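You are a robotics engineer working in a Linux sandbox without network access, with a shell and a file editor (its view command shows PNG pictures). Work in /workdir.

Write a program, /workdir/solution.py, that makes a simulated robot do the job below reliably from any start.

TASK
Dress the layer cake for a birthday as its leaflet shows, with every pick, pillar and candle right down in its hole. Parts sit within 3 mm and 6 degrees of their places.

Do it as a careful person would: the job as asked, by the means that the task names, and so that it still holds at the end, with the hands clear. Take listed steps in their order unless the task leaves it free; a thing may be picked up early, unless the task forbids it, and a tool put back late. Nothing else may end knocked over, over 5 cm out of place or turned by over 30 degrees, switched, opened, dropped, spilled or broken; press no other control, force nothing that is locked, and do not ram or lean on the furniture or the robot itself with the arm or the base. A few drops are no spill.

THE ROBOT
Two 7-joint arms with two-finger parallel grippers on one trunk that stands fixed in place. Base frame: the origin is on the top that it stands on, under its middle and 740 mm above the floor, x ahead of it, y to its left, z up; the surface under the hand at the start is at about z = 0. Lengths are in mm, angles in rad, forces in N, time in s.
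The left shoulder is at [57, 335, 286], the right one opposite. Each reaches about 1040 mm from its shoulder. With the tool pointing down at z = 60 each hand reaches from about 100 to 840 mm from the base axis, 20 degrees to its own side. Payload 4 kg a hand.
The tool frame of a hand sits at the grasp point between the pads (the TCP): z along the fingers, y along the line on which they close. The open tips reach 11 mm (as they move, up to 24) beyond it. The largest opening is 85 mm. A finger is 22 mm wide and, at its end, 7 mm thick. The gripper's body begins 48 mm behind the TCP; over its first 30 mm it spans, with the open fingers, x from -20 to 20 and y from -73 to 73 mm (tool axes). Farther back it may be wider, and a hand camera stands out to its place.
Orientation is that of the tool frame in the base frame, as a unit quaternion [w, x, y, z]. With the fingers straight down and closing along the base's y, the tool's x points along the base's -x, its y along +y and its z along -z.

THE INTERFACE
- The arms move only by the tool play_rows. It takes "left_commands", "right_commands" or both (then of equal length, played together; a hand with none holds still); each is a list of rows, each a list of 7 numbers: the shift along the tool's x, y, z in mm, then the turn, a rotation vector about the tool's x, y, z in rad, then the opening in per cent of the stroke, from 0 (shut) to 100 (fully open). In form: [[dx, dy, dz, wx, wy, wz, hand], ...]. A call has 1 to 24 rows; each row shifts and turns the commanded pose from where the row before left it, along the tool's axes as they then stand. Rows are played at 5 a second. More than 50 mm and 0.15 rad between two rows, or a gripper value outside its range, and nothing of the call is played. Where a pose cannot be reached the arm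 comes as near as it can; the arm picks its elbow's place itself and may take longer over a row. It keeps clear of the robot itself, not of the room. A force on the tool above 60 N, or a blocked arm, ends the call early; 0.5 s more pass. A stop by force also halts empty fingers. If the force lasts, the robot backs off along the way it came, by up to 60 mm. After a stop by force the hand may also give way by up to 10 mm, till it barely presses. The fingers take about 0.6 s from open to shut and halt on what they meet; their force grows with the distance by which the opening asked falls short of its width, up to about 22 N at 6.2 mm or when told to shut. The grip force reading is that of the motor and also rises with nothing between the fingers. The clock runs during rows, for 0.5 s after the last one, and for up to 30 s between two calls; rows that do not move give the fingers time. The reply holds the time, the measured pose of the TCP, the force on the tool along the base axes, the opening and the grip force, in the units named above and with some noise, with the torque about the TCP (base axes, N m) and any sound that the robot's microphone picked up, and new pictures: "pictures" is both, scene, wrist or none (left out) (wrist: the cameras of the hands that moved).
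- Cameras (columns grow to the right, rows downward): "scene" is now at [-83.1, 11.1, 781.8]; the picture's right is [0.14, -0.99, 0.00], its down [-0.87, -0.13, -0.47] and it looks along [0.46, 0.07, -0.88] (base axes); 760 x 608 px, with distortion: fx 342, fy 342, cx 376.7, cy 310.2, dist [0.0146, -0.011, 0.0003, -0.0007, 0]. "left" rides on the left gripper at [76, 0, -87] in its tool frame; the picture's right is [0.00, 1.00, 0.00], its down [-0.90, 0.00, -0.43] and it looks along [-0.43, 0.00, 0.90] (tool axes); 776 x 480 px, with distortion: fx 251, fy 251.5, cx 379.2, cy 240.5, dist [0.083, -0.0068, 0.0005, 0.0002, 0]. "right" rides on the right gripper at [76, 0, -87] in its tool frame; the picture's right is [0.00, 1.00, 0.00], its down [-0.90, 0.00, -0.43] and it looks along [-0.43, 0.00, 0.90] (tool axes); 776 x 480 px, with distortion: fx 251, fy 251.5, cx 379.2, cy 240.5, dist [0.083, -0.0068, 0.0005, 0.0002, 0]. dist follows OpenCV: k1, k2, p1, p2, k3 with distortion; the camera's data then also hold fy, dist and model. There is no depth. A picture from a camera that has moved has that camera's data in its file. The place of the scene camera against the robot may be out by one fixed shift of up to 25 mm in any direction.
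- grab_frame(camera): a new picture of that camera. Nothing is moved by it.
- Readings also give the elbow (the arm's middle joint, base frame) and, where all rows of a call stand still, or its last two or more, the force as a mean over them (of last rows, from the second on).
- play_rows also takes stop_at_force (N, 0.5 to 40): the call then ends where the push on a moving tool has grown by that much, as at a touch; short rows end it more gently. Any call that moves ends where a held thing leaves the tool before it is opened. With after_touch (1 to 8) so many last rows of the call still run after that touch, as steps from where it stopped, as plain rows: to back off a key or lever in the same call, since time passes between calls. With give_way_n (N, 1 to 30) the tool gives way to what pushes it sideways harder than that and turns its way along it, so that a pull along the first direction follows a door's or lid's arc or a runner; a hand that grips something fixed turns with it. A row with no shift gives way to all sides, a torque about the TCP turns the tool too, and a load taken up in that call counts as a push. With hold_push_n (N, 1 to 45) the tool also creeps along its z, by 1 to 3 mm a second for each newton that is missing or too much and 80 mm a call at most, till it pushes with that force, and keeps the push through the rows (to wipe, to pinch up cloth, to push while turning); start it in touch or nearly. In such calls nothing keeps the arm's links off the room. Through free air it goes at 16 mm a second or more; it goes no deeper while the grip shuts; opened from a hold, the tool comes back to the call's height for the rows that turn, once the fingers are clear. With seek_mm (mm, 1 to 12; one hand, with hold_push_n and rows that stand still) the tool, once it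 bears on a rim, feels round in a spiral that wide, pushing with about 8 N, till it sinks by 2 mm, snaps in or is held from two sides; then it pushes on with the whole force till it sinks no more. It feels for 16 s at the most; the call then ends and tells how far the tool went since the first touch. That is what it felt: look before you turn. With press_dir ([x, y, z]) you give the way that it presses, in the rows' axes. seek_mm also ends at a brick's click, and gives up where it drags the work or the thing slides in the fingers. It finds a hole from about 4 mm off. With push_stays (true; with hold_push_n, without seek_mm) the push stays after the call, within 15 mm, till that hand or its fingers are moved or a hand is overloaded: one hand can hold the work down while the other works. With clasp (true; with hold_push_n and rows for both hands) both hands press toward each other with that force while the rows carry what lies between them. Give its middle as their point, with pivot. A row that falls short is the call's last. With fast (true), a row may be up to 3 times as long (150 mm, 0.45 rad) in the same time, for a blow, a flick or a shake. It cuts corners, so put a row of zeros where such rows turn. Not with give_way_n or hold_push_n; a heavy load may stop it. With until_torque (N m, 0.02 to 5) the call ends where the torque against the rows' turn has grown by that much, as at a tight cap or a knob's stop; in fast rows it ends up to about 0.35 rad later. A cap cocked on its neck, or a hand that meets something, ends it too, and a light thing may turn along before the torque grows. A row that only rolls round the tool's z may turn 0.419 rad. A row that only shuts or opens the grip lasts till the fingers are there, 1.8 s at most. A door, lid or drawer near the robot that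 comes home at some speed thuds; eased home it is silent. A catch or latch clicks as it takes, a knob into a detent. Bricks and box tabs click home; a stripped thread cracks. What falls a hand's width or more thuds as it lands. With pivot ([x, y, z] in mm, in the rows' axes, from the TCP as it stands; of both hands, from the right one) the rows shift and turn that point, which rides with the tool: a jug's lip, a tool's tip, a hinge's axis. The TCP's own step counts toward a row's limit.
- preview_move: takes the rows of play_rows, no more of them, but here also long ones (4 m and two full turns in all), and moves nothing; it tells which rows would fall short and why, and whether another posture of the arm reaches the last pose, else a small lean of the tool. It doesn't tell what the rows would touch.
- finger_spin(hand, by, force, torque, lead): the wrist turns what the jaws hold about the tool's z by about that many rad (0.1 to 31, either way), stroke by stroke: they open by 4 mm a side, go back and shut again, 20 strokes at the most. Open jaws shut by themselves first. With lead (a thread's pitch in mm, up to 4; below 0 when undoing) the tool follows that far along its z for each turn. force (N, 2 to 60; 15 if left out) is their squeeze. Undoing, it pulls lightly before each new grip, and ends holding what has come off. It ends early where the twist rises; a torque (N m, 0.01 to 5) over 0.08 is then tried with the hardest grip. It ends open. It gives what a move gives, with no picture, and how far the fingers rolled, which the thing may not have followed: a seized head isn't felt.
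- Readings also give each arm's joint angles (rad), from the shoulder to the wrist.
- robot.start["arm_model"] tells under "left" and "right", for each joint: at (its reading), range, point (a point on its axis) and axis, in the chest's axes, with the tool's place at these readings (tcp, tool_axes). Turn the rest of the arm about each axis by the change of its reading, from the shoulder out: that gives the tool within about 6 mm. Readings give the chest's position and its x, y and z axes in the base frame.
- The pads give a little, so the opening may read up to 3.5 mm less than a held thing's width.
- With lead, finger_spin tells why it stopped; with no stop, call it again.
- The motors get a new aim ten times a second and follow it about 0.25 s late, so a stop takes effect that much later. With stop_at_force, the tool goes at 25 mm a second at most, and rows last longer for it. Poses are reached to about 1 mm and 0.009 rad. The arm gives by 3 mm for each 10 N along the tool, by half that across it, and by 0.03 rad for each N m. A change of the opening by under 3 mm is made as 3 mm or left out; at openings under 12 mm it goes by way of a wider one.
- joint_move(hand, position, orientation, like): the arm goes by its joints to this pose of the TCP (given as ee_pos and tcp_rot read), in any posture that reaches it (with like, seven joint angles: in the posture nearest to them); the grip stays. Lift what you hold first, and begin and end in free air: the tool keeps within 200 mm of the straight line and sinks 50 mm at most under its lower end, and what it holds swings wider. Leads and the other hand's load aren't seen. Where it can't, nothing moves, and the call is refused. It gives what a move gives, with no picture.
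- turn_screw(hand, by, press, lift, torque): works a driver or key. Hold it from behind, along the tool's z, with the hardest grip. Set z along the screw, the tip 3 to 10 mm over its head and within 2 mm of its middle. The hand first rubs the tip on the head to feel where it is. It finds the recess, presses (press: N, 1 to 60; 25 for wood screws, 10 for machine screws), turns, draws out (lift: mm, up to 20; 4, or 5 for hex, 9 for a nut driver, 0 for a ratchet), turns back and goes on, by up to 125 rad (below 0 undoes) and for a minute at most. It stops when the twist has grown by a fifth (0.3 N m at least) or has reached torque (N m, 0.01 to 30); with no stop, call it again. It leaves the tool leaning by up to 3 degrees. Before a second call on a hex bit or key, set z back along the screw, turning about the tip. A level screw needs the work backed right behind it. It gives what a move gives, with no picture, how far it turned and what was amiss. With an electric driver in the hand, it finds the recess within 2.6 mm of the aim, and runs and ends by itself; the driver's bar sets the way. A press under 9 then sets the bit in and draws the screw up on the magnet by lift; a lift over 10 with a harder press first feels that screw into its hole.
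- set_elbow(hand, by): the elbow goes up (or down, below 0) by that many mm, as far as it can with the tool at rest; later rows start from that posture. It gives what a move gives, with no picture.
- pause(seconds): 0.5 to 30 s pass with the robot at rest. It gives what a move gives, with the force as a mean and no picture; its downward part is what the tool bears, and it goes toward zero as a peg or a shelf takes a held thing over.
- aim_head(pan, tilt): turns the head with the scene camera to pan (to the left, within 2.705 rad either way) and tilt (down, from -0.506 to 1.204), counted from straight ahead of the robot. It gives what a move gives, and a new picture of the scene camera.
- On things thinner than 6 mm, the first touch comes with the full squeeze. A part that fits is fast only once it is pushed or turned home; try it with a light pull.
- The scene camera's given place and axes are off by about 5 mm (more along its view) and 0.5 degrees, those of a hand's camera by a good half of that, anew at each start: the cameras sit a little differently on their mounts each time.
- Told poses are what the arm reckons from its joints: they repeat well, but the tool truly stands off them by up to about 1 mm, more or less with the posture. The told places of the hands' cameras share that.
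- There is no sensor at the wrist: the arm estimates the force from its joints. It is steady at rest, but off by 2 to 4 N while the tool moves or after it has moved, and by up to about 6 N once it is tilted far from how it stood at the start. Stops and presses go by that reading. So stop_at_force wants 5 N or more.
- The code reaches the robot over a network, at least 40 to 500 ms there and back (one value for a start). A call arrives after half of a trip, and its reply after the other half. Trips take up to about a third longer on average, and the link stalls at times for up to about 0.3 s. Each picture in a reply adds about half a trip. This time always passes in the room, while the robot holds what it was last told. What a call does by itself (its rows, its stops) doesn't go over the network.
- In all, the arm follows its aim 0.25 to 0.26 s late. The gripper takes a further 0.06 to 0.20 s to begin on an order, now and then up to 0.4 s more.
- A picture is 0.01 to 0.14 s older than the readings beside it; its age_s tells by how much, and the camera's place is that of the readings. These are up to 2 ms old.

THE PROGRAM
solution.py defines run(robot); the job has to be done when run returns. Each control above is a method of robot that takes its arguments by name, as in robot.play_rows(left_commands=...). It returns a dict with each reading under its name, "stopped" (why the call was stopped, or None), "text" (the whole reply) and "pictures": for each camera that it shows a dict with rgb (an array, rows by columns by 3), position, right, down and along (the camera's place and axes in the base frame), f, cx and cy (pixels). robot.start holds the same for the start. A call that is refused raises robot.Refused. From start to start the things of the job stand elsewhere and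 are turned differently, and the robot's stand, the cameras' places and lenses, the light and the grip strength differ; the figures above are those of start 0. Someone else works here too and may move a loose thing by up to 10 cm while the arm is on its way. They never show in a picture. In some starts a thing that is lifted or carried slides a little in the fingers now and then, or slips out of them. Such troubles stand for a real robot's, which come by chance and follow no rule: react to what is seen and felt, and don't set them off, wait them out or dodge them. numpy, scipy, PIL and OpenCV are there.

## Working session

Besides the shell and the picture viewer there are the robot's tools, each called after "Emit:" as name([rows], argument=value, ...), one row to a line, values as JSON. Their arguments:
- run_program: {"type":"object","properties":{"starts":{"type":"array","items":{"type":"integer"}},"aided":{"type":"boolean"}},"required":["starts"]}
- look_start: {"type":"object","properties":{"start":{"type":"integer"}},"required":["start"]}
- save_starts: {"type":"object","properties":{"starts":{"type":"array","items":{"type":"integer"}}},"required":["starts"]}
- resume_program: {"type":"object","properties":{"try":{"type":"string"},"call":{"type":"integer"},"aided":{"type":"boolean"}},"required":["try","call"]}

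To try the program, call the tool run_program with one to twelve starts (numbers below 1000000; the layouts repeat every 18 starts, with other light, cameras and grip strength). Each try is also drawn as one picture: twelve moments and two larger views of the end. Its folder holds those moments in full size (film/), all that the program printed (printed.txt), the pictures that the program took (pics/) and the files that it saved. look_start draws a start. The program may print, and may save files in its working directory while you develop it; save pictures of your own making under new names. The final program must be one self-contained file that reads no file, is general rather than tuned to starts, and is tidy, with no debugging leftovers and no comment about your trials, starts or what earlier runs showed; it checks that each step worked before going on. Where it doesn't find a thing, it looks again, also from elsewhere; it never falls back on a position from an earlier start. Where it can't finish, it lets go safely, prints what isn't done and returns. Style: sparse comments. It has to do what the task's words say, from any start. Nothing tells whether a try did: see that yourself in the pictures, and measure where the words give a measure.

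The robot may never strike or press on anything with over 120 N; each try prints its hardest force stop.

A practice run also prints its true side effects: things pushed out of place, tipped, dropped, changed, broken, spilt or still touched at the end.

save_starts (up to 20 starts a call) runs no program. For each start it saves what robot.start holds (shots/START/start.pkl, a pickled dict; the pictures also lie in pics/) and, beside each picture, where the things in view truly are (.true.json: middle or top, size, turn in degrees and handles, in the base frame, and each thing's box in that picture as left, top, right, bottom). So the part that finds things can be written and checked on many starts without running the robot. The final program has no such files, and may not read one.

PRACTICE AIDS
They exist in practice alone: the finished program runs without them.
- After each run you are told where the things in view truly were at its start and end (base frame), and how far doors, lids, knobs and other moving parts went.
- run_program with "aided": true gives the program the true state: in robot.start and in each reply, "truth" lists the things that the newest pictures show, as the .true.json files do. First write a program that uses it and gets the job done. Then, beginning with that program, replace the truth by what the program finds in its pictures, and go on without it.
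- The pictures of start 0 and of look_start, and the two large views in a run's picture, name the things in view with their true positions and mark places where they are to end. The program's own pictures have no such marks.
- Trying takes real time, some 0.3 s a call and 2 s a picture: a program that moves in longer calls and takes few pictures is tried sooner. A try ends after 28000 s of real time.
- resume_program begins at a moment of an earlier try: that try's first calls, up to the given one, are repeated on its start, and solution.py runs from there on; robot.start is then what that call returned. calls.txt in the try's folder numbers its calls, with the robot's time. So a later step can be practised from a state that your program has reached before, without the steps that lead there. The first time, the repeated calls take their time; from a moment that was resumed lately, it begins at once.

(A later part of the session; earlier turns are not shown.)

```bash
cd /workdir && sed -n 118,200p src/d_view.py; cat src/f_plan.py
```

```text
                                      min(int(45 * scale), 99) | 1) + 12.0).astype(np.float32)
        maps = {"tan": ramp(yellow, 0.16, 0.23) * ramp(yellow, 0.9, 0.7) * ramp(red, 0, 0.04) * ramp(red, 0.52, 0.44),
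                "orange": ramp(yellow, 0.53, 0.75) * ramp(red, 0.12, 0.21),
                "bee": ramp(cv2.GaussianBlur(golden, (0, 0), 1.8 * scale), 0.1, 0.45)
                * ramp(cv2.GaussianBlur(stripes, (0, 0), 2.5 * scale), 0.03, 0.2),
                "golden": golden,
                "white": grey * ramp(np.log(self.rgb[..., 0] + 12) - level, 0.03, 0.16),
                "blue": ramp(red, -0.1, -0.3),
                "line": stripes,
                "paper": ramp(red + yellow, 0.04, 0.09) * ramp(red + yellow, 0.3, 0.2),
                "table": ramp(red + yellow, 0.09, 0.04) * ramp(green, 40, 70)}
        return {name: (255 * image).astype(np.uint8) for name, image in maps.items()}

    def cover(self, things, margin=2.0):
        """Where the picture shows neither the robot nor one of the things."""
        free = np.zeros(self.raw.shape[:2], np.uint8)
        free[4:-4, 4:-4] = 1
        sphere = np.vstack([ring(np.sin(a), np.cos(a), 8) for a in (-1.1, -0.4, 0.4, 1.1)])
        groups = [apply(t.pose, s.skin)[None] for t in things for s in t.kind.solids if s.half.max() < 500]
        for shapes in map(self.local, groups + [self.robot[:, None, :3] + sphere * (self.robot[:, None, 3:] + 1)]):
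            ahead, pixels = shapes[..., 2] > 10, self.pixels(shapes).clip(-3e4, 3e4).round().astype(np.int32)
            for i in np.flatnonzero((ahead & (norm(shapes[..., :2]) < 2.5 * shapes[..., 2])).any(1)):
                cv2.fillConvexPoly(free, cv2.convexHull(pixels[i, ahead[i]]), 0)
        size = int(2 * margin * self.focal[0] / max(self.eye[2], 150)) | 1
        return cv2.erode(free, np.ones((size, size), np.uint8)).astype(np.float32)


# ---------------------------------------------------------------- fitting a thing to pictures

# The mix of red, green and blue in which each colour is brighter than what lies around it.
CONTRAST = {"white": (0.1, 0.2, 0.7), "dark": (-0.4, -0.4, -0.2), "tan": (0.5, 0, -0.7), "orange": (0.4, 0, -0.8),
            "bee": (0, -0.1, -0.9), "blue": (-0.9, -0.1, 0.1), "paper": (0.8, 0.2, -0.3), "line": (-0.5, -0.5, 0)}
RIM_COLOURS = list(CONTRAST)


def facing(a, b, c):
    return unit(np.cross(b - a, c - a))


def outline(kind, pose, view, things):
    """The visible points on a thing's outline: own frame, normals in the picture, colours."""
    eye = apply(inv(pose), view.eye[None])[0]
    marks = [(points, colour) for points, colour in kind.marks if unit(eye - points[0]) @ facing(*points[:3]) > 0.35]
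    hulls, marks = ([piece for piece in pieces if view.local(apply(pose, piece[0]))[:, 2].min() > 15]
                    for pieces in (kind.hulls, marks))
    rims, found = [], [(np.zeros((0, 3)), np.zeros((0, 3)), np.zeros(0, int))]
    for points, colour in hulls + marks:
        local = view.local(apply(pose, points))
        flat = local[:, :2] / local[:, 2:] * view.focal
        order = cv2.convexHull(flat.astype(np.float32), returnPoints=False)[:, 0]
        order = np.append(order, order[0])
        along = np.diff(flat[order], axis=0)
        rims.append((points[order], flat[order], unit(along[:, ::-1] * [1, -1]), np.cumsum(np.r_[0, norm(along)]), colour))
    for index, (points, flat, _, length, colour) in enumerate(rims):
        count = int(np.clip(length[-1] / 2.5, 8, 110))
        at = np.interp((np.arange(count) + 0.5) * length[-1] / count, length, np.arange(len(length)))
        side, part = at.astype(int), (at % 1)[:, None]
        here = flat[side] + part * (flat[side + 1] - flat[side])
        keep = np.full(count, colour is not None)
        for other, (_, rim, normals, _, tint) in enumerate(rims[:len(hulls)]):
            if other != index and (index < len(hulls) or tint is None):
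                keep &= (here @ normals.T - (rim[:-1] * normals).sum(1)).max(1) > 0.7
        step = (points[side + 1] - points[side])[keep]
        found.append((points[side][keep] + part[keep] * step, unit(step),
                      np.full(keep.sum(), RIM_COLOURS.index(colour or "white"))))
    points, steps, colours = map(np.concatenate, zip(*found))
    seen = view.shows(apply(pose, points), things)
    points, steps = points[seen], steps[seen]
    along = view.project(apply(pose, points + 0.2 * steps)) - view.project(apply(pose, points))
    return points, unit(along[:, ::-1] * [1, -1]), colours[seen]


def find_edges(view, pixels, normals, colours, span):
    """How far along its normal each point's edge lies, in pixels, and how clear it is, from 0 to 1."""
    offsets = np.arange(-span - 2, span + 2.1, 0.5)
    profile = lookup(view.rgb, pixels[:, None] + normals[:, None] * offsets[:, None])
    own = (profile * np.array(list(CONTRAST.values()))[colours, None]).sum(-1)
    response = np.maximum(own[:, 2:-4] - own[:, 4:-2], 0.3 * norm(profile[:, 2:-4] - profile[:, 4:-2]))
    lines = colours == RIM_COLOURS.index("line")
    response[lines] = (own[:, 3:-3] - (own[:, :-6] + own[:, 6:]) / 2)[lines].clip(0)
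    offsets, rows = offsets[3:-3], np.arange(len(pixels))
    before, here, after = response[:, :-2], response[:, 1:-1], response[:, 2:]
    peaks = np.where((here >= before) & (here > after), here, 0)
# ---------------------------------------------------------------- choosing grips

# How far above its lower end the finger tips hold a part from the top, and its width there.
TOP_GRIP = {BEE: (33, 16), HOLDER: (21.5, 15), PILLAR: (70, 22), CANDLE: (31, 8),
            HIVE: (5, 32), HEXAGON: (14, 50), PLATE: (40, 12)}
# The stretches of the axis by which a lying part can be taken, and its width there.
STEMS = {BEE: [(4, 26, 4)], HOLDER: [(4, 18, 4), (21, 30, 15)], PILLAR: [(7, 35, 12), (42, 79, 16)],
         CANDLE: [(1, 48, 8)], HIVE: [(2, 22, 32)]}
# How far each part goes into what bears it.
DEPTH = {BEE: 26, PILLAR: 35, PLATE: 9.5, HEXAGON: 4.5, HIVE: 14, HOLDER: 18, CANDLE: 12}
# How much wider than a part the fingers open.
PLAY = 9
CAMERA_IN_HAND = frame(np.array([76.4, 0, -86.7]), (-0.4305, 0, 0.9025), Y)


def has_flats(kind, width):
    """Whether pads that are so far apart lie on faces of a part, and so set its turn about its axis."""
    return kind is HEXAGON or kind is BEE and width > 12


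def is_askew(kind, width):
    """Whether the pads bear on the edges of a bee's body."""
    return kind is BEE and width > TOP_GRIP[BEE][1] + 0.3


def squared(kind, grip, width):
    """A part's pose in the hand as flat pads leave it: midway between them, with its axis along them."""
    level = (finger_reach(width) * Z - 6 * Z - grip[:3, 3]) @ grip[:3, 2]
    held, axis = apply(grip, level * Z[None])[0] * [1, 0, 1], grip[:3, 2] * [1, 0, 1]
    return frame(held, axis, np.cross(Y, axis) if has_flats(kind, width) else grip[:3, 0]) @ shift(-level * Z)


def top_grips(kind, tilts=(0,)):
    """Poses of the tool in the part's frame, and how poor each hold is."""
    level, width = TOP_GRIP[kind]
    count = kind.symmetry if kind in (BEE, HEXAGON) else 24
    roll, tilt = combos(np.arange(count) * 2 * np.pi / count, rad(tilts))
    inset = 4 + 8 * np.abs(np.sin(tilt))
    return (turn("z", roll) @ shift(Z * (level + inset + 3 * np.abs(tilt))[:, None]) @ turn("y", np.pi + tilt)
            @ shift(Z * (inset - finger_reach(width))[:, None])), 5 * np.abs(tilt)


def side_grips(thing, low, high, width):
    """Poses of the tool across a stretch of a part's stem, no lower than the table allows, and how poor each hold is."""
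    pitches = rad(np.arange(-60, 91, 7.5)) - wrap(np.arcsin(thing.pose[2, 2].clip(-1, 1)), rad(7.5))
    roll, pitch, level, depth = combos(rad(np.arange(-180, 180, 7.5)), pitches, np.linspace(low - 6, high, 20), (4, 7, 10, 13))
    poses = (frame(thing.pose[:3, 3], thing.pose[:3, 2], Z + 1e-3 * X) @ turn("z", roll) @ shift(level[:, None] * Z)
             @ turn("y", pitch - np.pi / 2) @ shift((depth - finger_reach(width))[:, None] * Z))
    poses, pitch, level, depth = (values[poses[:, 2, 2] < -0.45] for values in (poses, pitch, level, depth))
    back = (height(place_balls(poses, hand_balls(width + PLAY)[:PAD_BALLS])) - 0.4).clip(max=0) / poses[:, 2, 2]
    poses, along = poses @ shift(-back[:, None] * Z), np.arange(low + 0.5, high) - level[:, None]
    across, behind = along * np.cos(pitch)[:, None], (depth - back)[:, None] - along * np.sin(pitch)[:, None]
    contact = (((np.abs(across) < 10) & (behind < 35)) * ramp(behind, 1, 7)).sum(1)
    cost = 14 / contact.clip(1) + 2 * (1 + poses[:, 2, 2]) + np.abs(poses[:, 2, 1])
    keep = np.flatnonzero((contact > 3.5) & ((back < 3) | (depth == 4)))
    keep = keep[np.argsort(cost[keep] + 3 * np.random.default_rng(thing.failures).random(len(keep)))[:2500]]
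    poses, cost = poses[keep], cost[keep]
    wider = [Thing(Kind("", [solid]), thing.pose) for solid in thing.kind.solids if solid.half[0] > width / 2 + 1]
    free = np.minimum(*(room(place_balls(poses, hand_balls(width + extra)), wider, 5.0) for extra in (0, PLAY)))
    poses, cost = poses[free > 1.2], (cost + 1.5 / free.clip(1))[free > 1.2]
    return np.concatenate([poses, poses @ turn("z", np.pi)]), np.tile(cost, 2)


def receiving_grips(kind, grip, width):
    """The top grips that one hand can take while the other holds the part with a grip of some width."""
    grips, giver = top_grips(kind)[0], place_balls(inv(grip), hand_balls(round(width)))
    for back, extra in ((0, 0), (0, 2 * PLAY), (15, 2 * PLAY)):
        grips = grips[ball_gap(place_balls(grips @ shift(-back * Z), hand_balls(TOP_GRIP[kind][1] + extra)), giver) > 1.5]
    return grips


def lane(poses, width, things):
    """The clearance of the hand on its way down to each of the poses, and in closing there; the tips may graze the table."""
    opened = place_balls(poses, hand_balls(width + PLAY))
    gaps = [room(place_balls(poses, hand_balls(width)[:PAD_BALLS]), things, 15.0), 15 * height(opened)]
    return np.min(gaps + [room(opened + [0, 0, up, 0], things, 15.0) for up in (0, 25, 70)], 0)


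def is_hidden(point, poses, things):
    """Whether things stand between a point and the camera of a hand at each of the poses."""
    eyes = (poses @ CAMERA_IN_HAND)[:, None, :3, 3]
    return distance(point + unit(eyes - point) * np.arange(15, 100, 8.0)[:, None], things).min(1) < 6


def rank(arms, thing, poses, costs, width):
    """The arms and grips that have room at a part, about the best first."""
    down = poses[:, 2, 2] < -0.45
    poses, costs = poses[down], costs[down]
    unseen = ramp(apply(inv(poses), thing.centre[None])[:, 0, 0], 0, -10)
    costs = costs + 0.6 * unseen + 0.3 * arms[0].random.random(len(poses))
    costs = costs + 0.5 * np.array([arm.awkwardness(poses) for arm in arms])
    order = np.argsort(costs.min(0))[:(costs.min(0) < 25).sum()]
    things, waiting = arms[0].obstacles(thing), []
    for first in range(0, len(order), 150):
        batch = order[first:first + 150]
        hidden = is_hidden(thing.centre, shift(35 * Z) @ poses[batch], things)
        for i, gap, extra in zip(batch, lane(poses[batch], width, things), 0.5 * hidden):
            waiting += [(cost + extra + 6 / gap, i, arm.name) for cost, arm in zip(costs[:, i], arms) if gap > 1 and cost < 25]
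        waiting.sort()
        bound = costs[:, batch[-1]].min() + 0.8 if first + 150 < len(order) else np.inf
        while waiting and waiting[0][0] < bound:
            _, i, name = waiting.pop(0)
            yield next(arm for arm in arms if arm.name == name), poses[i]


def pick_plans(arms, thing, seat, spared):
    """Arms, grips and widths for a part, and whether it can then be placed, handed over or only moved.

    The spared arm is to place it only if the other one can't."""
    def from_top(tilts):
        poses, costs = top_grips(kind, tilts)
        for arm, pose in rank(arms, thing, thing.pose @ poses, costs, TOP_GRIP[kind][1]):
            fits = arm is not spared and len(placings(arm, inv(pose) @ thing.pose, thing, seat))
            yield arm, pose, TOP_GRIP[kind][1], "place" if fits else "move"

    def from_side(group):
        for low, high, width in STEMS.get(kind, ()) if group else ():
            for arm, pose in itertools.islice(rank(group, thing, *side_grips(thing, low, high, width), width), 200):
                fits = arm in givers and len(receiving_grips(kind, inv(pose) @ thing.pose, width))
                yield arm, pose, width, "hand over" if fits else "move"

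    kind, makeshifts = thing.kind, []
    givers = [arm for arm in arms if len(placings(arm.other, inv(top_grips(kind)[0][0]), thing, seat))]
    if spared in givers:
        givers = [spared]
    else:
        spared = None
    for plan in itertools.chain(from_top([0, -15, 15, -30, 30]), from_side(givers), from_top([-45, 45, -60, 60])):
        if plan[-1] == "move":
            makeshifts.append(plan)
        else:
            yield plan
    yield from makeshifts
    yield from from_side([arm for arm in arms if arm not in givers])


def crampedness(spots, thing, things):
    """How poor some places on the table are for taking a part from."""
    gaps = distance(spots + 10 * Z, things, far=200.0) - thing.kind.radius
    stands = norm(np.abs(spots[:, :2]) - shoulder(1)[:2])
    return ramp(norm(spots), 420, 720) * 3 + 6 * (ramp(spots[:, 0], 240, -200) + ramp(stands, 260, 60) + ramp(gaps, 60, -20))


def pushes(thing, things, table, nooks):
    """The shifts, best first, that take a part over the table to where it has more room, and off the known nooks."""
    bearing, far = combos(rad(np.arange(0, 360, 15)), (30, 55, 80, 110))
    shifts = heading(bearing) * far[:, None]
    gaps = room(place_balls(shift(np.linspace(0, 1, 10)[:, None, None] * shifts) @ thing.pose, thing.kind.balls), things)
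    ends = thing.centre * [1, 1, 0] + shifts
    off_table = np.array([norm(table.points[::3] - end).min() for end in (ends + 30 * heading(bearing))])
    costs = crampedness(ends, thing, things) + far / 80 + (gaps[0].clip(max=1) - gaps.min(0)).clip(0) / 1.5
    costs += np.random.default_rng(len(nooks)).random(len(costs)) * (0.5 + thing.failures / 3)
    costs += 1.2 * sum(ramp(norm((ends - nook)[:, :2]), 70, 20) for nook in nooks)
    behind = thing.spot * [1, 1, 0] + 8 * Z - heading(bearing)[:, None] * np.arange(10, 70, 4.0)[:, None]
    finger = behind[np.arange(len(behind)), (distance(behind, [thing]) > 7).argmax(1)]
    return [shifts[i] for i in np.argsort(costs) if off_table[i] < 15 and distance(finger[i], things) > 3]


def push_plans(arms, thing, table, nooks):
    """The part, arms and ways on which shut fingers come down behind it, push it and leave."""
    things, hand = arms[0].obstacles(thing), hand_balls(0)
    bearing, lean, roll = combos(rad(np.arange(0, 360, 20)), rad([5, 20, 35, 48, 60]), rad(np.arange(0, 360, 30)))
    tools = turn("z", bearing) @ turn("y", np.pi + lean) @ turn("z", roll)
    pads = place_balls(tools, hand[:PAD_BALLS])
    low = pads[..., 2:3] < height(pads)[:, None, None] + 7
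    foot = (pads[..., :3] * low).sum(1) / low.sum(1)
    tools = shift((thing.spot - foot) * [1, 1, 0] + (2.5 - height(pads))[:, None] * Z) @ tools
    tools = tools[height(place_balls(tools, hand[PAD_BALLS:])) > 4]
    costs = np.array([arm.awkwardness(tools) for arm in arms])
    tools, costs = tools[costs.min(0) < 25], costs[:, costs.min(0) < 25]
    for push, aside in itertools.product(pushes(thing, things, table, nooks)[:40], (0, 9, -9)):
        backs = np.arange(10, 80, 4.0)
        starts = shift(aside * np.cross(Z, unit(push)) - backs[:, None, None] * unit(push)) @ tools
        clear = room(place_balls(starts, hand[::2]), [thing], 6.0) > 4
        back, start = backs[clear.argmax(0)], starts[clear.argmax(0), np.arange(len(tools))]
        end = shift(push + (back - 14).clip(4, 22)[:, None] * unit(push)) @ start
        ways = np.array([shift(35 * Z) @ start, start, end, shift(35 * Z) @ end])
        ways = np.concatenate([ways[:1] @ shift(-70 * Z), ways, ways[-1:] @ shift(-70 * Z)])
        gaps = room(place_balls(ways[:3], hand), [thing], 15.0).min(0) - 1
        for pose in [*ways, *(ways[1:] + ways[:-1]) / 2, *np.linspace(start, end, 18)]:
            gaps[gaps > 1.5] = np.minimum(gaps[gaps > 1.5], room(place_balls(pose[gaps > 1.5], hand), things, 15.0))
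        raking = (-tools[:, :3, 2] @ unit(push)).clip(0)
        totals = 0.5 * costs + back / 20 + 4 * raking ** 2 + 6 / gaps.clip(0.1) + 50 * ((gaps <= 1.5) | ~clear.any(0))
        for a, i in zip(*np.unravel_index(np.argsort(totals, None)[:min(8, (totals < 25).sum())], totals.shape)):
            yield thing, arms[a], ways[:, i]


def placings(arm, grip, thing, seat):
    """The poses, best first, in which an arm that has this grip can hold a part on its seat."""
    count = thing.kind.symmetry or 24
    poses = seat @ turn("z", np.arange(count) * 2 * np.pi / count) @ inv(grip)
    things = arm.obstacles(thing)
    gaps = lane(poses, TOP_GRIP[thing.kind][1], things)
    hidden = is_hidden(seat[:3, 3] + DEPTH[thing.kind] * Z, poses, things)
    costs = arm.awkwardness(poses) + 8 / gaps.clip(0.1) + 2 * hidden
    return poses[np.argsort(costs)[:(costs < 30).sum()]]


def meetings(giver, taker, grips, cake):
    """Poses of both hands at which the taker can get the part from the giver, best first."""
    count = 8000
    parts = twist(np.c_[giver.random.uniform((200, -220, 170), (480, 220, 330), (count, 3)),
                        Rotation.random(count, giver.random).as_rotvec()])
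    gives, takes = parts @ inv(giver.grip), parts @ grips[giver.random.integers(len(grips), size=count)]
    keep = ((gives[:, 2, 2] < 0.1) & (takes[:, 2, 2] < 0.1) & ((takes[:, 1, 2] - gives[:, 1, 2]) * giver.side > 0.8)
            & (distance(parts[:, :3, 3], giver.obstacles(), far=80.0) > 70))
    parts, gives, takes = parts[keep], gives[keep], takes[keep]
    cost = (giver.awkwardness(gives) + taker.awkwardness(takes) + parts[:, 2, 3] / 200
            + ramp(norm(parts[:, :2, 3] - cake.pose[:2, 3]), 160, 110))
    return [(gives[i], takes[i]) for i in np.argsort(cost)[:60]]
```

```bash
cd /workdir && cat src/e_arm.py; cat build.py; cat t/b5.py; cat rp.py
```

```text
# ---------------------------------------------------------------- moving an arm

TRAVEL_HEIGHT = 110.0
BERTH = 50.0
TOUCH_FORCE = 3.0
WIGGLE = 1.7


class Arm:
    def __init__(self, robot, name, things):
        self.robot, self.name, self.things = robot, name, things
        self.side = 1 if name == "left" else -1
        self.other = None
        self.opening = 20.0
        self.held = self.grip = self.use = None
        self.tries = 0
        self.random = np.random.default_rng(1)
        self.read(robot.start)
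        self.aim = self.pose

    def read(self, reply):
        self.pose = shift(reply[self.name + "_ee_pos"])
        self.pose[:3, :3] = Rotation.from_quat(np.roll(reply[self.name + "_tcp_rot"], -1)).as_matrix()
        self.q = np.array(reply[self.name + "_joint angles"], float)
        self.width = reply[self.name + "_gripper_width"]
        self.force = np.array(reply[self.name + "_ft_force"], float)
        if self.held:
            self.held.pose = self.pose @ self.grip

    def call(self, control, **arguments):
        try:
            reply = getattr(self.robot, control)(**arguments)
        except self.robot.Refused as refusal:
            raise NoWay(f"{control} was refused: {refusal}") from refusal
        self.read(reply)
        self.other.read(reply)
        if reply["stopped"]:
            self.aim = self.pose
        return reply

    def hold(self, thing, use):
        self.held, self.use, self.tries = thing, use, 0
        self.grip = squared(thing.kind, inv(self.pose) @ thing.pose, self.width)

    def rows(self, poses):
        """The rows through the poses. They count from the last aim, unless the arm is far off that."""
        error = untwist(inv(self.aim) @ self.pose)
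        if norm(error[:3]) > 3 or norm(error[3:]) > 0.02:
            self.aim = self.pose
        steps = untwist(inv(np.concatenate([self.aim[None], poses[:-1]])) @ poses)
        self.aim = poses[-1]
        return np.c_[steps, np.full(len(steps), 100 * self.opening / STROKE)].tolist()

    def play(self, poses, **options):
        """Plays a row to each pose; returns why that was stopped, if it was.

        A light hold is at times told as lost; the move then goes on."""
        for _ in range(len(poses) // 24 + 8):
            stopped = self.call("play_rows", **{self.name + "_commands": self.rows(poses[:24])}, **options)["stopped"]
            if not stopped:
                poses = poses[24:]
            elif "left the tool" in stopped and all(arm.width > 2 for arm in (self, self.other) if arm.held):
                first = norm(untwist(inv(self.pose) @ poses[:24]) * [1, 1, 1, 300, 300, 300]).argmin()
                poses = np.concatenate([line(self.pose, poses[first]), poses[first + 1:]])
                continue
            if stopped or not len(poses):
                break
        return stopped

    def follow(self, poses, **options):
        stopped = self.play(poses, **options)
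        if stopped or norm(self.pose[:3, 3] - poses[-1, :3, 3]) > 8:
            raise Trouble(f"the {self.name} arm did not get there: {stopped}")

    def move(self, goal, step=40.0, **options):
        self.follow(line(self.pose, goal, step), **options)

    def above(self, pose, least=0):
        """The nearest pose straight above that is in free air."""
        poses = shift(np.arange(least, 260, 10)[:, None] * Z) @ pose
        hand, things = self.hand(poses), [thing for thing in self.obstacles() if thing.kind is not TRUNK]
        gaps = np.minimum(room(hand, things), height(hand) - TRAVEL_HEIGHT + 20)
        return poses[np.argmax(gaps.clip(max=22) - 0.03 * np.arange(len(poses)))]

    def rise(self):
        """Goes straight up into free air, or as far as the joints allow."""
        poses = line(self.pose, self.above(self.pose), 20)
        in_reach = slack(track(self.q, self.side, poses)) > min(0.1, slack(self.q) - 0.05)
        poses = poses[np.logical_and.accumulate(in_reach)]
        if len(poses) and poses[-1, 2, 3] > self.pose[2, 3] + 1:
            self.follow(poses)

    def settle(self, goal, level, within, steps=7):
        """Corrects the aim till the hand truly stands at some level over a goal; returns the aim for the goal."""
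        tip = (self.grip[:3, 3] if self.held else finger_reach(self.opening) * Z)[None]
        for _ in range(steps):
            miss = (apply(goal, tip) - apply(self.pose, tip))[0] + level * Z
            if norm(miss * [1, 1, 0.5]) < within:
                break
            self.follow((shift(0.6 * miss) @ self.aim)[None])
        note("   settle", _, miss.round(2))  #dev
        return shift(-level * Z) @ self.aim

    def lower(self, goal, depth, wiggle):
        """Steps down into a hole, most finely at its rim and its end; returns the height from which the hand is borne.

        With wiggle, each step just under the rim is a small circle."""
        rim = np.arange(depth + 4.2, max(depth - 5, 2), -0.8)
        forces, borne = [], 0
        for level in np.r_[rim, np.arange(rim[-1] - 2, 2.5, -2), np.arange(2, -0.5, -0.8)]:
            circle = ring(level, WIGGLE, 8)[:8 * (wiggle and rim[-1] <= level < depth)]
            stopped = self.play(shift(np.vstack([circle, level * Z])) @ goal)
            push = self.force[2] - np.median(forces[:5]) if len(forces) > 1 else 0
            borne = max(borne, level) if stopped or push > TOUCH_FORCE else 0
            if stopped or push > TOUCH_FORCE + 1.5 * (2 < level < rim[-1]):
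                note("   felt %.1f" % borne, np.round(forces, 1), self.force, untwist(inv(self.aim) @ self.pose)[:3], stopped)  #dev
                break
            forces.append(self.force[2])
        else: note("   free", np.round(forces, 1), self.force, untwist(inv(self.aim) @ self.pose)[:3])  #dev
        return borne

    def stay(self):
        return [0.0] * 6 + [100 * self.opening / STROKE]

    def set_opening(self, width):
        self.opening = float(np.clip(width, 0, STROKE))
        self.call("play_rows", **{self.name + "_commands": [self.stay()] * 2})

    def hand(self, poses):
        """Balls for the hand and for what it holds."""
        balls = hand_balls(round(self.width if self.held else self.opening))
        if self.held:
            balls = np.vstack([balls, place_balls(self.grip, self.held.kind.balls)])
        return place_balls(poses, balls)

    def bulk(self, q):
        return np.concatenate([self.hand(links(q, self.side)[-1]), limb_balls(q, self.side)], -2)

    def obstacles(self, *but):
        return [t for t in self.things if t not in (self.held, self.other.held) + but]

    def limb_room(self, q):
        """The clearance of the links, also that of the hand from its own upper arm."""
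        limbs, hand = limb_balls(q, self.side), self.hand(links(q, self.side)[-1])[..., PAD_BALLS::3, None, :]
        own = norm(hand[..., :3] - limbs[..., None, 8:, :3]) - hand[..., 3] - limbs[..., None, 8:, 3]
        return np.minimum.reduce([room(limbs[..., :11, :], self.obstacles()), height(limbs) - 100, own.min((-1, -2))])

    def free_room(self, q, shared=True):
        """The clearance of the whole arm on its travels; shared counts the other arm in."""
        hand = self.hand(links(q, self.side)[-1])
        gap = np.minimum.reduce([self.limb_room(q), room(hand, self.obstacles()), height(hand) - TRAVEL_HEIGHT + 20])
        return np.minimum(gap, ball_gap(self.bulk(q), self.other.bulk(self.other.q)) - 10) if shared else gap

    def can_follow(self, q, poses, shared=False):
        """Whether the joints and links allow the straight ways through the poses."""
        if len(poses) < 2:
            return np.ones(q.shape[:-1], bool)
        path = track(q, self.side, polyline(poses))
        gap = self.limb_room(path)
        if shared:
            gap = np.minimum(gap, ball_gap(self.bulk(path)[..., ::2, :], limb_balls(self.other.q, -self.side)) - 10)
        return (slack(path).min(0) > 0.17) & (gap.min(0) > 5)

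    def awkwardness(self, poses):
        q = postures(poses, self.side)
        return (strain(q, self.side) + 0.35 * np.abs(q - self.q).max(-1)).min(-1)

    def posture_for(self, poses, shared=False):
        """The best posture at the first of the poses from which the others can be followed."""
        q = postures(poses[0], self.side)
        q = pull(q[slack(q) > 0.17], self.side, poses[0])
        if len(q):
            q = q[self.free_room(q, shared) > 8]
        if len(q):
            q = q[self.can_follow(q, poses, shared)]
        return q[np.argmin(strain(q, self.side) + 0.3 * norm(q - self.q))] if len(q) else None

    def fill(self, way):
        """For each leg of a route, the postures along it, a row apart."""
        legs = []
        for start, end in zip(way, way[1:]):
            tools = links(np.linspace(start, end, 30), self.side)[-1]
            steps = untwist(inv(tools[:-1]) @ tools[1:])
            length = np.cumsum(np.r_[0, np.maximum(norm(steps[:, :3]) / 44, norm(steps[:, 3:]) / 0.13) + 1e-6])
            marks = np.linspace(0, length[-1], int(length[-1]) + 2)[1:]
            legs.append(start + np.interp(marks, length, np.linspace(0, 1, 30))[:, None] * (end - start))
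        return legs

    def gives_berth(self, ends, path):
        """Whether a path keeps off all things, and well off the cake and the leaflet, but near its ends."""
        tools = links(np.vstack([ends, path]), self.side)[-1]
        hand, away = self.hand(tools), norm(tools[:, None, :3, 3] - tools[:2, :3, 3])
        shunned = [thing for thing in self.obstacles() if thing.placed or thing.kind is LEAFLET]
        return all((gaps > (gaps[:2] - 3 + 0.3 * away).min(1).clip(max=most)).all()
                   for gaps, most in ((room(hand, shunned), BERTH), (room(hand, self.obstacles()), 20)))

    def route(self, poses, shared):
        """The legs of a way through free air along which the joints can run evenly."""
        goal = self.posture_for(poses, shared)
        if goal is not None:
            ends = np.array([self.q, goal])
            margin = min(20, self.free_room(ends, shared).min() - 3)
            tools = links(ends, self.side)[-1]
            vias = [ends[:0]]
            for away in (70 * Z, 150 * Z, 230 * Z, -100 * tools[:, :3, 2], 70 * Z - 100 * tools[:, :3, 2]):
                clear = track(ends, self.side, shift(np.linspace(0, 1, 4)[1:, None, None] * away) @ tools)[-1]
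                vias += [clear[:1], clear[1:], clear]
            random = ends.mean(0) + self.random.normal(size=(300, 7)) * np.linspace(0.15, 0.8, 300)[:, None]
            for i, via in enumerate(random[slack(random) > 0.17][:150]):
                vias.append(np.array([clear[0], via, clear[1]]) if i % 2 else via[None])
            for via in vias:
                if not len(via) or slack(via).min() > 0.17 and self.free_room(via, shared).min() > margin:
                    legs = self.fill([self.q, *via, goal])
                    path = np.vstack(legs)
                    if all(self.gives_berth(ends, part) and self.free_room(part, shared).min() > margin
                           for part in (path[::-5], path)):
                        return legs
        raise NoWay(f"the {self.name} arm finds no way")

    def rows_serve(self, start, path, poses):
        """Whether rows, in which the elbow goes its own way, do as well as the postures of a path."""
        if not len(path):
            return True
        real = track(start, self.side, links(path, self.side)[-1])
        return (slack(real).min() > min(0.17, slack(start) - 0.02)
                and self.free_room(real).min() > min(12, self.free_room(np.array([start, path[-1]])).min() - 6)
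                and strain(real[-1], self.side) < strain(path[-1], self.side) + 0.6
                and self.can_follow(real[-1], poses, True))

    def travel(self, poses, shared=False):
        """Goes through free air to the first of the poses, ready to follow the others.

        The other arm makes way, unless shared says that it has to stay."""
        if not shared:
            path = np.vstack([self.q, *self.route(poses, False)])
            ahead = track(path[-1], self.side, polyline(poses)) if len(poses) > 1 else path[:0]
            self.other.make_way(self.bulk(np.vstack([path, ahead]))[:, PAD_BALLS:].reshape(-1, 4))
        legs = self.route(poses, True)
        path = np.vstack(legs)
        tools = np.concatenate([links(path[:-1], self.side)[-1], poses[:1]])
        if not self.rows_serve(self.q, path, poses):
            apart = np.flatnonzero(ball_gap(self.hand(tools), self.other.hand(self.other.pose)) > 55)
            if not len(apart) or not self.rows_serve(path[apart[-1]], path[apart[-1] + 1:], poses):
                raise NoWay(f"the {self.name} arm has no room to swing")
            if apart[0]:
                self.follow(tools[:apart[0] + 1])
            for i in np.cumsum([len(leg) for leg in legs]) - 1:
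                if apart[0] < i < apart[-1]:
                    self.swing(path[i])
            self.swing(path[apart[-1]])
            tools = tools[min(apart[-1] + 1, len(tools) - 1):]
        self.follow(tools)

    def try_travel(self, poses, shared=False):
        try:
            self.travel(poses, shared)
        except NoWay:
            return False
        return True

    def swing(self, q):
        tool = links(q, self.side)[-1]
        quaternion = np.roll(Rotation.from_matrix(tool[:3, :3]).as_quat(), 1)
        stopped = self.call("joint_move", hand=self.name, position=tool[:3, 3].tolist(),
                            orientation=quaternion.tolist(), like=q.tolist())["stopped"]
        if stopped:
            raise Trouble(f"the {self.name} arm was stopped: {stopped}")
        self.aim = tool

    def make_way(self, swept):
        """Gets as far out of some balls as it can."""
        swept = swept[np.unique(np.round(swept / 25), axis=0, return_index=True)[1]]
        now = ball_gap(self.bulk(self.q), swept)
        if now > 45:
            return
        bearing, far, z, roll = combos(rad(np.arange(-20, 130, 20)) * self.side, (340, 440), (230, 340, 450), rad([0, 90, -90]))
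        places = (shoulder(self.side) + heading(bearing) * far[:, None]) * [1, 1, 0] + Z * z[:, None]
        poses = frame(places, -Z, self.pose[:3, 0] + 1e-3 * X) @ turn("z", roll)
        q = postures(poses, self.side)
        cost = strain(q, self.side) + np.abs(q - self.q).max(-1)
        gaps = ball_gap(self.bulk(q[np.arange(len(q)), cost.argmin(1)])[:, ::2], swept)
        cost = cost.min(1) + np.maximum(90 - gaps, 0) / 15 + 50 * (gaps < now + 10)
        any(self.try_travel(poses[i:i + 1], True) for i in np.argsort(cost)[:40] if cost[i] < 50)


import glob,sys,re
src=''.join(open(f).read() for f in sorted(glob.glob('/workdir/src/[a-y]_*.py')))
dev=src+'\n\n'+open('/workdir/xlog.py').read()
open('/workdir/lib.py','w').write(dev)
mode=sys.argv[1] if len(sys.argv)>1 else ''
if mode=='dev': open('/workdir/solution.py','w').write(dev+''.join(open(f).read() for f in sys.argv[2:]))
if mode=='final': open('/workdir/solution.py','w').write(''.join(l for l in src.splitlines(True) if not l.rstrip().endswith('#dev')).rstrip('\n')+'\n')
"""for the views that show a place well: the leads there"""
import sys,re,time; sys.path.insert(0,'/workdir')
import rp
from hv import *
np.set_printoptions(precision=2,suppress=True,linewidth=220)
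run,n=sys.argv[1],int(sys.argv[2]); D=data(run,n); p=np.array(eval(sys.argv[3]),float); ims=[]; J=rp.at(run,n,30,D)
for i in range(int(sys.argv[4]),int(sys.argv[5])):
    if D[i]['view']['camera']=='scene': continue
    J=state(D,i,n,J); J.things[:]=[t for t in J.things if norm(t.centre-p)>30]; v=mkview(J,D[i])
    if v.scale(p)<.9 or not v.shows(p[None]+8*Z,J.around())[0]: continue
    J.views=[v]; L=[l for l in J.resting(BEE,None,1) if norm(l.place-p)<25]
    s='%d '%i+' '.join('s%.2f m%.2f'%(l.strength,l.merit) for l in L)+(' R' if J.all(BIG_RACK) else '')
    ev=Evidence(J.views,J.around(),0); u=v.project(p); h=int(40*v.scale(p))
    for k,im in enumerate((v.raw,np.dstack([255*v.colour('bee'),255*v.colour('golden'),120*ev.free[-1]]).astype(np.uint8))):
        ims.append(cv2.resize(cv2.getRectSubPix(im,(2*h,2*h),tuple(map(float,u))),(180,180),interpolation=cv2.INTER_CUBIC))
    cv2.putText(ims[-1],s,(2,12),0,.42,(255,255,255),1)
sheet(ims[:32],8)
"""replay planning from a recorded state: J=at(run,n,i)"""
import lib,fake,sys
from hv import *
def at(run,n,i,D=None,trace=True):
    D=D or data(run,n); F=fake.Fake(n%18); J=state(D,i,n,Job(F))
    for a in J.arms: F.q[a.name]=a.q.copy(); F.w[a.name]=a.width; a.aim=a.pose; a.opening=0 if a.held else a.width
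    c=J.all(NEXT_PLACE)[0].pose; fixed=[J.things[0],J.leaflet]
    J.table=Floor(0,lambda p:(distance(p+12*Z,fixed)>-6)&(norm(p)<850)&(distance(p,[Thing(WORK_PLACE,c)])<0))
    rep=F.rep; w0={a.name:a.width for a in J.arms}
    def rep2():
        o=rep()
        for a in J.arms:
            if a.held: o[a.name+'_gripper_width']=w0[a.name]
        return o
    F.rep=rep2
    for t in J.things:
        if t.kind in COUNTS and not t.placed and not (t.kind in RACK_SEATS and t.pose[2,2]>0.9): t.level=0
        t.merit=.8
    J.D=D
    return J
_ot=Arm.travel
def trace():
    def tr(s,poses,shared=False):
        try: _ot(s,poses,shared); print('  travel ok',s.name,poses[0][:3,3].round(),shared)
        except NoWay as e:
            g=s.posture_for(poses,shared); g2=s.posture_for(poses,True)
            ends=np.array([s.q]+([g] if g is not None else []))
            print('  FAIL',s.name,'from',s.pose[:3,3].round(),s.pose[:3,2],'to',poses[0][:3,3].round(),poses[0][:3,2],shared,str(e)[-12:],'post',g is not None,g2 is not None,'room',s.free_room(ends,False),s.free_room(ends,True),'other',s.other.pose[:3,3].round(),sys._getframe(2).f_code.co_name,'slack',slack(s.q).round(2)); raise
    Arm.travel=tr
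```

```bash
cd /workdir && grep -E '!!|GAVE|GONE|lost|push|cand bee|anew bee|refit bee|== bee' runs/029_start117/log.txt | cut -c1-150 | sed -n 40,175p
```

```text
 646 352  88   cand bee 0.59 [225.  50.   6.] 0.19
 646 352  88 == bee at [224.5  50.    5.8] yaw 140 tilt 79 TRUE [-1.5 -1.   0.2] yaw 139.0 tilt 79
 650 354  89   refit bee match 0.85 n 49 vote 0.80 shown 1.00 d [-0.1  0.3 -0. ] [ 0.  -0.  -1.2]
 661 357  89   push bee right [-0.1 -0.6 -0.8] [-92.   0.   0.]
 664 359  90   refit bee match 0.83 n 38 vote 0.89 shown 1.00 d [ 0.4  0.9 -0. ] [ 0.   0.  -0.2]
 677 363  90 !!  the bee can't be gripped where it is
 687 369  93   cand bee 0.71 [198.  36.   8.] -0.0
 687 369  93   cand bee 0.24 [258.   8.  75.] 1.0
 687 369  93 == bee at [197.8  35.6   8. ] yaw 154 tilt 90
 692 371  94   refit bee match 0.84 n 53 vote 0.95 shown 1.00 d [-0.3 -0.1 -0. ] [ 0.  -0.  -0.2]
 699 374  95   refit bee match 0.90 n 55 vote 0.97 shown 1.00 d [ 0.2 -0.6 -0. ] [0.  0.  0.1]
 702 376  96   refit bee match 0.86 n 65 vote 0.98 shown 1.00 d [ 0.  -0.2 -0. ] [0.  0.  0.1]
 784 439 108 == bee at [332.5 298.8   9.5] yaw -1 tilt 70
 797 443 109   refit bee match 0.85 n 30 vote -0.13 shown 1.00 d [-0.7 -0.1  0. ] [ 0.  0. -1.]
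 797 443 109   anew bee [332. 299.  10.] 0.36 -> 0.29 d [-0. -0. -0.] [ 0.  0. -0.]
 799 445 110   refit bee match 0.88 n 31 vote -0.01 shown 0.96 d [0.3 0.1 0. ] [ 0.   0.  -0.1]
 799 445 110   anew bee [332. 299.  10.] 0.43 -> 0.34 d [-0. -0.  0.] [ 0.  0. -0.]
 807 447 110   push bee left [-0.5 -0.2 -0.8] [-42.   0.   0.]
 809 449 111   refit bee match 0.78 n 17 vote -0.56 shown 0.92 d [ 0.4 -0.1  0. ] [ 0.  -0.  -0.5]
 809 449 111   anew bee [332. 299.  10.] 0.34 -> 0.16 d [ -3.1 -10.3   8.4] [66.  80.8 13.1]
 809 449 111   lost bee [332.2 298.8   9.5]
 809 449 111 !!  the bee is not where it was
 822 456 114   cand bee 0.45 [333. 299.  10.] 0.34
 822 456 114 == bee at [333.1 298.7   9.5] yaw -2 tilt 70 TRUE [-2.1  0.3 -0.5] yaw -1.0 tilt 70
 829 459 115   refit bee match 0.77 n 52 vote 0.47 shown 1.00 d [ 0.1 -0.1  0. ] [-0.   0.  -0.5]
 840 462 115   push bee right [ 0.3 -0.1 -0.9] [77.  0.  0.]
 841 464 116   refit bee match 0.84 n 44 vote 0.73 shown 1.00 d [-0.7  0.1 -0. ] [-0.  -0.   0.9]
 854 468 116 !!  the right arm did not get there: stopped in row 15 (right hand): the force on the tool changed by as much as was asked; the commanded
 866 474 119   cand bee 0.2 [366. 294.  10.] 0.34
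 872 477 121   cand bee 0.53 [366. 298.  10.] 0.34
 872 477 121 == bee at [366.  298.1   9.5] yaw 1 tilt 70 TRUE [-2.  -0.1 -0.5] yaw 0.0 tilt 70
 882 480 122   refit bee match 0.78 n 38 vote 0.36 shown 1.00 d [-0.6 -0.5 -0. ] [-0.  -0.  -0.9]
 893 481 122   push bee left [-0.3 -0.1 -0.9] [-105.7   61.     0. ]
 895 483 123   refit bee match 0.57 n 25 vote -0.44 shown 1.00 d [ 0.3  1.  -0. ] [ 0.   0.  -1.6]
 895 483 123   anew bee [366. 298.  10.] 0.54 -> 0.28 d [17.8  3.2  8.4] [-42.  115.6  88. ]
 895 483 123 !!  the bee lies otherwise than it seemed
 896 485 124 == bee at [383.6 301.4  17.9] yaw -108 tilt 135 TRUE [-19.6  -3.4  -8.9] yaw 0.0 tilt 70
 899 487 125   refit bee match 0.22 n 33 vote -0.04 shown 1.00 d [-0.2  0.6  0. ] [-0.  -0.  -2.6]
 899 487 125   anew bee [384. 301.  18.] 0.09 -> 0.26 d [ 0.4 -1.1  0. ] [-0.  -0.  28.2]
 899 487 125   lost bee [383.6 301.4  17.9]
 899 487 125 !!  the bee is not where it was
 911 496 130   cand bee 0.38 [365. 298.  10.] 0.34
 919 500 132   cand bee 0.48 [365. 299.  14.] 0.0
 919 500 132 == bee at [365.2 299.   14. ] yaw -70 tilt 90 TRUE [-1.2 -1.  -5. ] yaw 0.0 tilt 70
 930 503 133   refit bee match 0.34 n 57 vote 0.36 shown 1.00 d [-0.2  1.8 -0. ] [-0.  -0.  -1.4]
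 930 503 133   anew bee [365. 301.  14.] 0.35 -> 0.56 d [ 0.9 -2.6 -4.5] [ -1.  -20.    6.2]
 933 505 134   refit bee match 0.76 n 45 vote 0.57 shown 1.00 d [-0.4 -0.9 -0. ] [-0.   0.  -0.7]
 943 506 134   push bee left [-0.3 -0.1 -0.9] [-105.7   61.     0. ]
 946 508 135   refit bee match 0.82 n 36 vote 0.55 shown 1.00 d [-0.2 -0.3 -0. ] [-0.   0.   0.5]
 962 513 135 !!  the bee can't be gripped where it is
 976 521 138   cand bee 0.51 [342. 298.  10.] 0.34
 986 525 140   cand bee 0.51 [341. 297.  10.] 0.34
 998 530 142   cand bee 0.5 [341. 297.  10.] 0.34
 998 530 142   cand bee 0.5 [341. 297.  10.] 0.34
1013 537 146   cand bee 0.21 [416.   3.  75.] 1.0
1013 537 146   cand bee 0.2 [336.  51.  75.] 1.0
1063 561 160   cand bee 0.35 [336.  52.  75.] 1.0
1063 561 160   cand bee 0.31 [253. -87.  77.] 0.99
1063 561 160   cand bee 0.23 [256.   6.  75.] 1.0
1072 565 162   cand bee 0.35 [342. 296.   6.] 0.19
1082 569 164   cand bee 0.21 [345. 286.  14.] 0.0
1135 588 174 !!  no bee is to be seen
1190 612 187   cand bee 0.24 [334.  52.  75.] 1.0
1195 615 189   cand bee 0.33 [334.  52.  75.] 1.0
1232 628 195   cand bee 0.22 [341. 285.   8.] -0.0
1267 644 205   cand bee 0.47 [413.   4.  77.] 0.99
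1267 644 205   cand bee 0.38 [335.  53.  75.] 1.0
1267 644 205   cand bee 0.37 [ 337. -132.   76.] 0.99
1274 647 207   cand bee 0.47 [412.   4.  77.] 0.99
1274 647 207   cand bee 0.45 [ 337. -131.   77.] 0.99
1318 659 213 !!  no bee is to be seen
1339 669 218   cand bee 0.22 [350. 284.   8.] 0.0
1345 672 220   cand bee 0.22 [350. 284.   8.] 0.0
1359 678 224   cand bee 0.21 [ 336. -133.   75.] 1.0
1388 690 230   cand bee 0.39 [340. 297.  10.] 0.34
1388 690 230 == bee at [340.5 297.    9.5] yaw 0 tilt 70 TRUE [-1.5  1.  -0.5] yaw 0.0 tilt 70
1401 694 231   refit bee match 0.80 n 52 vote 0.59 shown 1.00 d [ 0.4  0.8 -0. ] [-0.   0.  -0.1]
1411 696 231   push bee left [-0.3 -0.2 -0.9] [102.   0.   0.]
1413 698 232   refit bee match 0.85 n 33 vote 0.18 shown 1.00 d [-0.9 -0.1  0. ] [-0.  -0.  -0.8]
1424 703 232 !!  the left arm did not get there: stopped in row 6 (left hand): the force on the tool changed by as much as was asked; the commanded po
1437 713 237   cand bee 0.52 [347. 298.  10.] 0.34
1437 713 237 == bee at [347.1 297.7   9.5] yaw 1 tilt 70 TRUE [-2.1  0.3 -0.5] yaw 1.0 tilt 70
1446 716 238   refit bee match 0.71 n 38 vote 0.25 shown 1.00 d [-0.8 -0.5  0. ] [-0.   0.   0.2]
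1446 716 238   anew bee [346. 297.  10.] 0.49 -> 0.56 d [0.6 0.5 0. ] [-0.  0. -0.]
1449 718 239   refit bee match 0.78 n 34 vote -0.30 shown 1.00 d [-0.7 -0.3  0. ] [ 0.  -0.  -1.2]
1449 718 239   anew bee [346. 297.  10.] 0.24 -> 0.19 d [-0.  0.  0.] [ 0. -0. -0.]
1449 718 239   lost bee [346.3 297.3   9.5]
1449 718 239 !!  the bee is not where it was
1556 773 270   cand bee 0.22 [357. 286.  18.] -0.71
1568 777 272   cand bee 0.22 [355. 287.  10.] 0.34
1594 787 278   cand bee 0.23 [257.   4.  75.] 1.0
1594 787 278 !!  no bee is to be seen
1606 794 281   cand bee 0.31 [346. 298.   8.] 0.0
1617 800 285 == bee at [345.8 297.7   8. ] yaw 92 tilt 90
1628 803 286   refit bee match 0.51 n 46 vote 0.47 shown 0.83 d [-0.7 -0.8  0. ] [-0.  -0.  -8.4]
1628 803 286   anew bee [345. 297.   8.] 0.49 -> 0.47 d [2.1 1.  1.5] [-89.5 -10.8  -9.4]
1633 805 287   refit bee match 0.77 n 30 vote -0.44 shown 1.00 d [-1.2 -0.4 -0. ] [ 0.  -0.  -0.4]
1633 805 287   anew bee [346. 297.  10.] 0.44 -> 0.40 d [0.1 0.  0. ] [ 0.   0.  -0.1]
1640 806 287   push bee left [-0.1 -0.6 -0.8] [-92.7  24.8   0. ]
1642 808 288   refit bee match 0.59 n 23 vote 0.16 shown 0.95 d [ 0.6 -0.3  0. ] [-0.  -0.   1.8]
1642 808 288   anew bee [347. 297.  10.] 0.38 -> 0.19 d [-0.  0.  0.] [-0. -0. -0.]
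1642 808 288   lost bee [347.1 297.1   9.5]
1642 808 288 !!  the bee is not where it was
1667 821 295   cand bee 0.22 [ 335. -132.   75.] 1.0
1667 821 295   cand bee 0.22 [ 335. -132.   75.] 1.0
1690 829 299   cand bee 0.47 [347. 297.  10.] 0.34
1690 829 299 == bee at [347.2 296.7   9.5] yaw -0 tilt 70 TRUE [-2.2  1.3 -0.5] yaw 1.0 tilt 70
1698 831 300   refit bee match 0.84 n 28 vote 0.04 shown 1.00 d [-0.5  0.8  0. ] [-0.  -0.   0.1]
1698 831 300   anew bee [347. 297.  10.] 0.44 -> 0.48 d [ 0.  -0.1  0. ] [-0.   0.  -0.4]
1700 833 301   refit bee match 0.80 n 30 vote 0.14 shown 1.00 d [-0.3 -0.  -0. ] [-0.  -0.   0.1]
1700 833 301   anew bee [347. 297.  10.] 0.47 -> 0.36 d [-0.1 -0.  -0. ] [-0.  -0.  -0.1]
1706 834 301   push bee left [-0.1 -0.6 -0.8] [-92.7  24.8   0. ]
1708 836 302   refit bee match 0.52 n 23 vote 0.09 shown 0.77 d [ 0.3  0.1 -0. ] [0. 0. 0.]
1708 836 302   anew bee [347. 298.  10.] 0.30 -> 0.17 d [-7.6 -8.3 -1.5] [88.4 19.7 19.3]
1708 836 302   lost bee [347.2 297.5   9.5]
1708 836 302 !!  the bee is not where it was
1724 848 309   cand bee 0.24 [336.  51.  75.] 1.0
1724 848 309   cand bee 0.24 [336.  51.  75.] 1.0
1734 852 311   cand bee 0.53 [336.  54.  76.] 0.99
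1756 862 317   cand bee 0.38 [347. 298.  10.] 0.34
1765 866 319   cand bee 0.2 [355. 284.   8.] 0.0
1771 869 321   cand bee 0.27 [255. -87.  75.] 1.0
1862 904 341 !!  no bee is to be seen
1882 914 346   cand bee 0.36 [346. 297.  10.] 0.34
1889 917 348 == bee at [346.3 296.8   9.5] yaw 2 tilt 70 TRUE [-1.3  1.2 -0.5] yaw 1.0 tilt 70
1897 920 349   refit bee match 0.69 n 47 vote 0.36 shown 1.00 d [ 0.8  0.9 -0. ] [ 0.   0.  -2.1]
1897 920 349   anew bee [347. 298.  10.] 0.52 -> 0.49 d [ 0.1 -0.   0. ] [-0.   0.  -0.1]
1900 922 350   refit bee match 0.68 n 52 vote 0.35 shown 1.00 d [ 0.2  0.1 -0. ] [ 0.   0.  -0.7]
1900 922 350   anew bee [347. 298.  10.] 0.52 -> 0.44 d [ 0.1  0.  -0. ] [ 0.   0.  -0.1]
1911 924 350   push bee left [-0.1 -0.6 -0.8] [-92.7  24.8   0. ]
1913 926 351   refit bee match 0.55 n 23 vote 0.14 shown 0.91 d [-0.1 -0.5  0. ] [ 0.  -0.   0.7]
1913 926 351   anew bee [347. 297.  10.] 0.34 -> 0.19 d [ 0.4 -0.1  0. ] [ 0.  -0.   0.3]
1913 926 351   lost bee [347.  297.2   9.5]
1913 926 351 !!  the bee is not where it was
1919 932 354   cand bee 0.36 [346. 298.  10.] 0.34
1928 936 356   cand bee 0.52 [347. 298.  10.] 0.34
```

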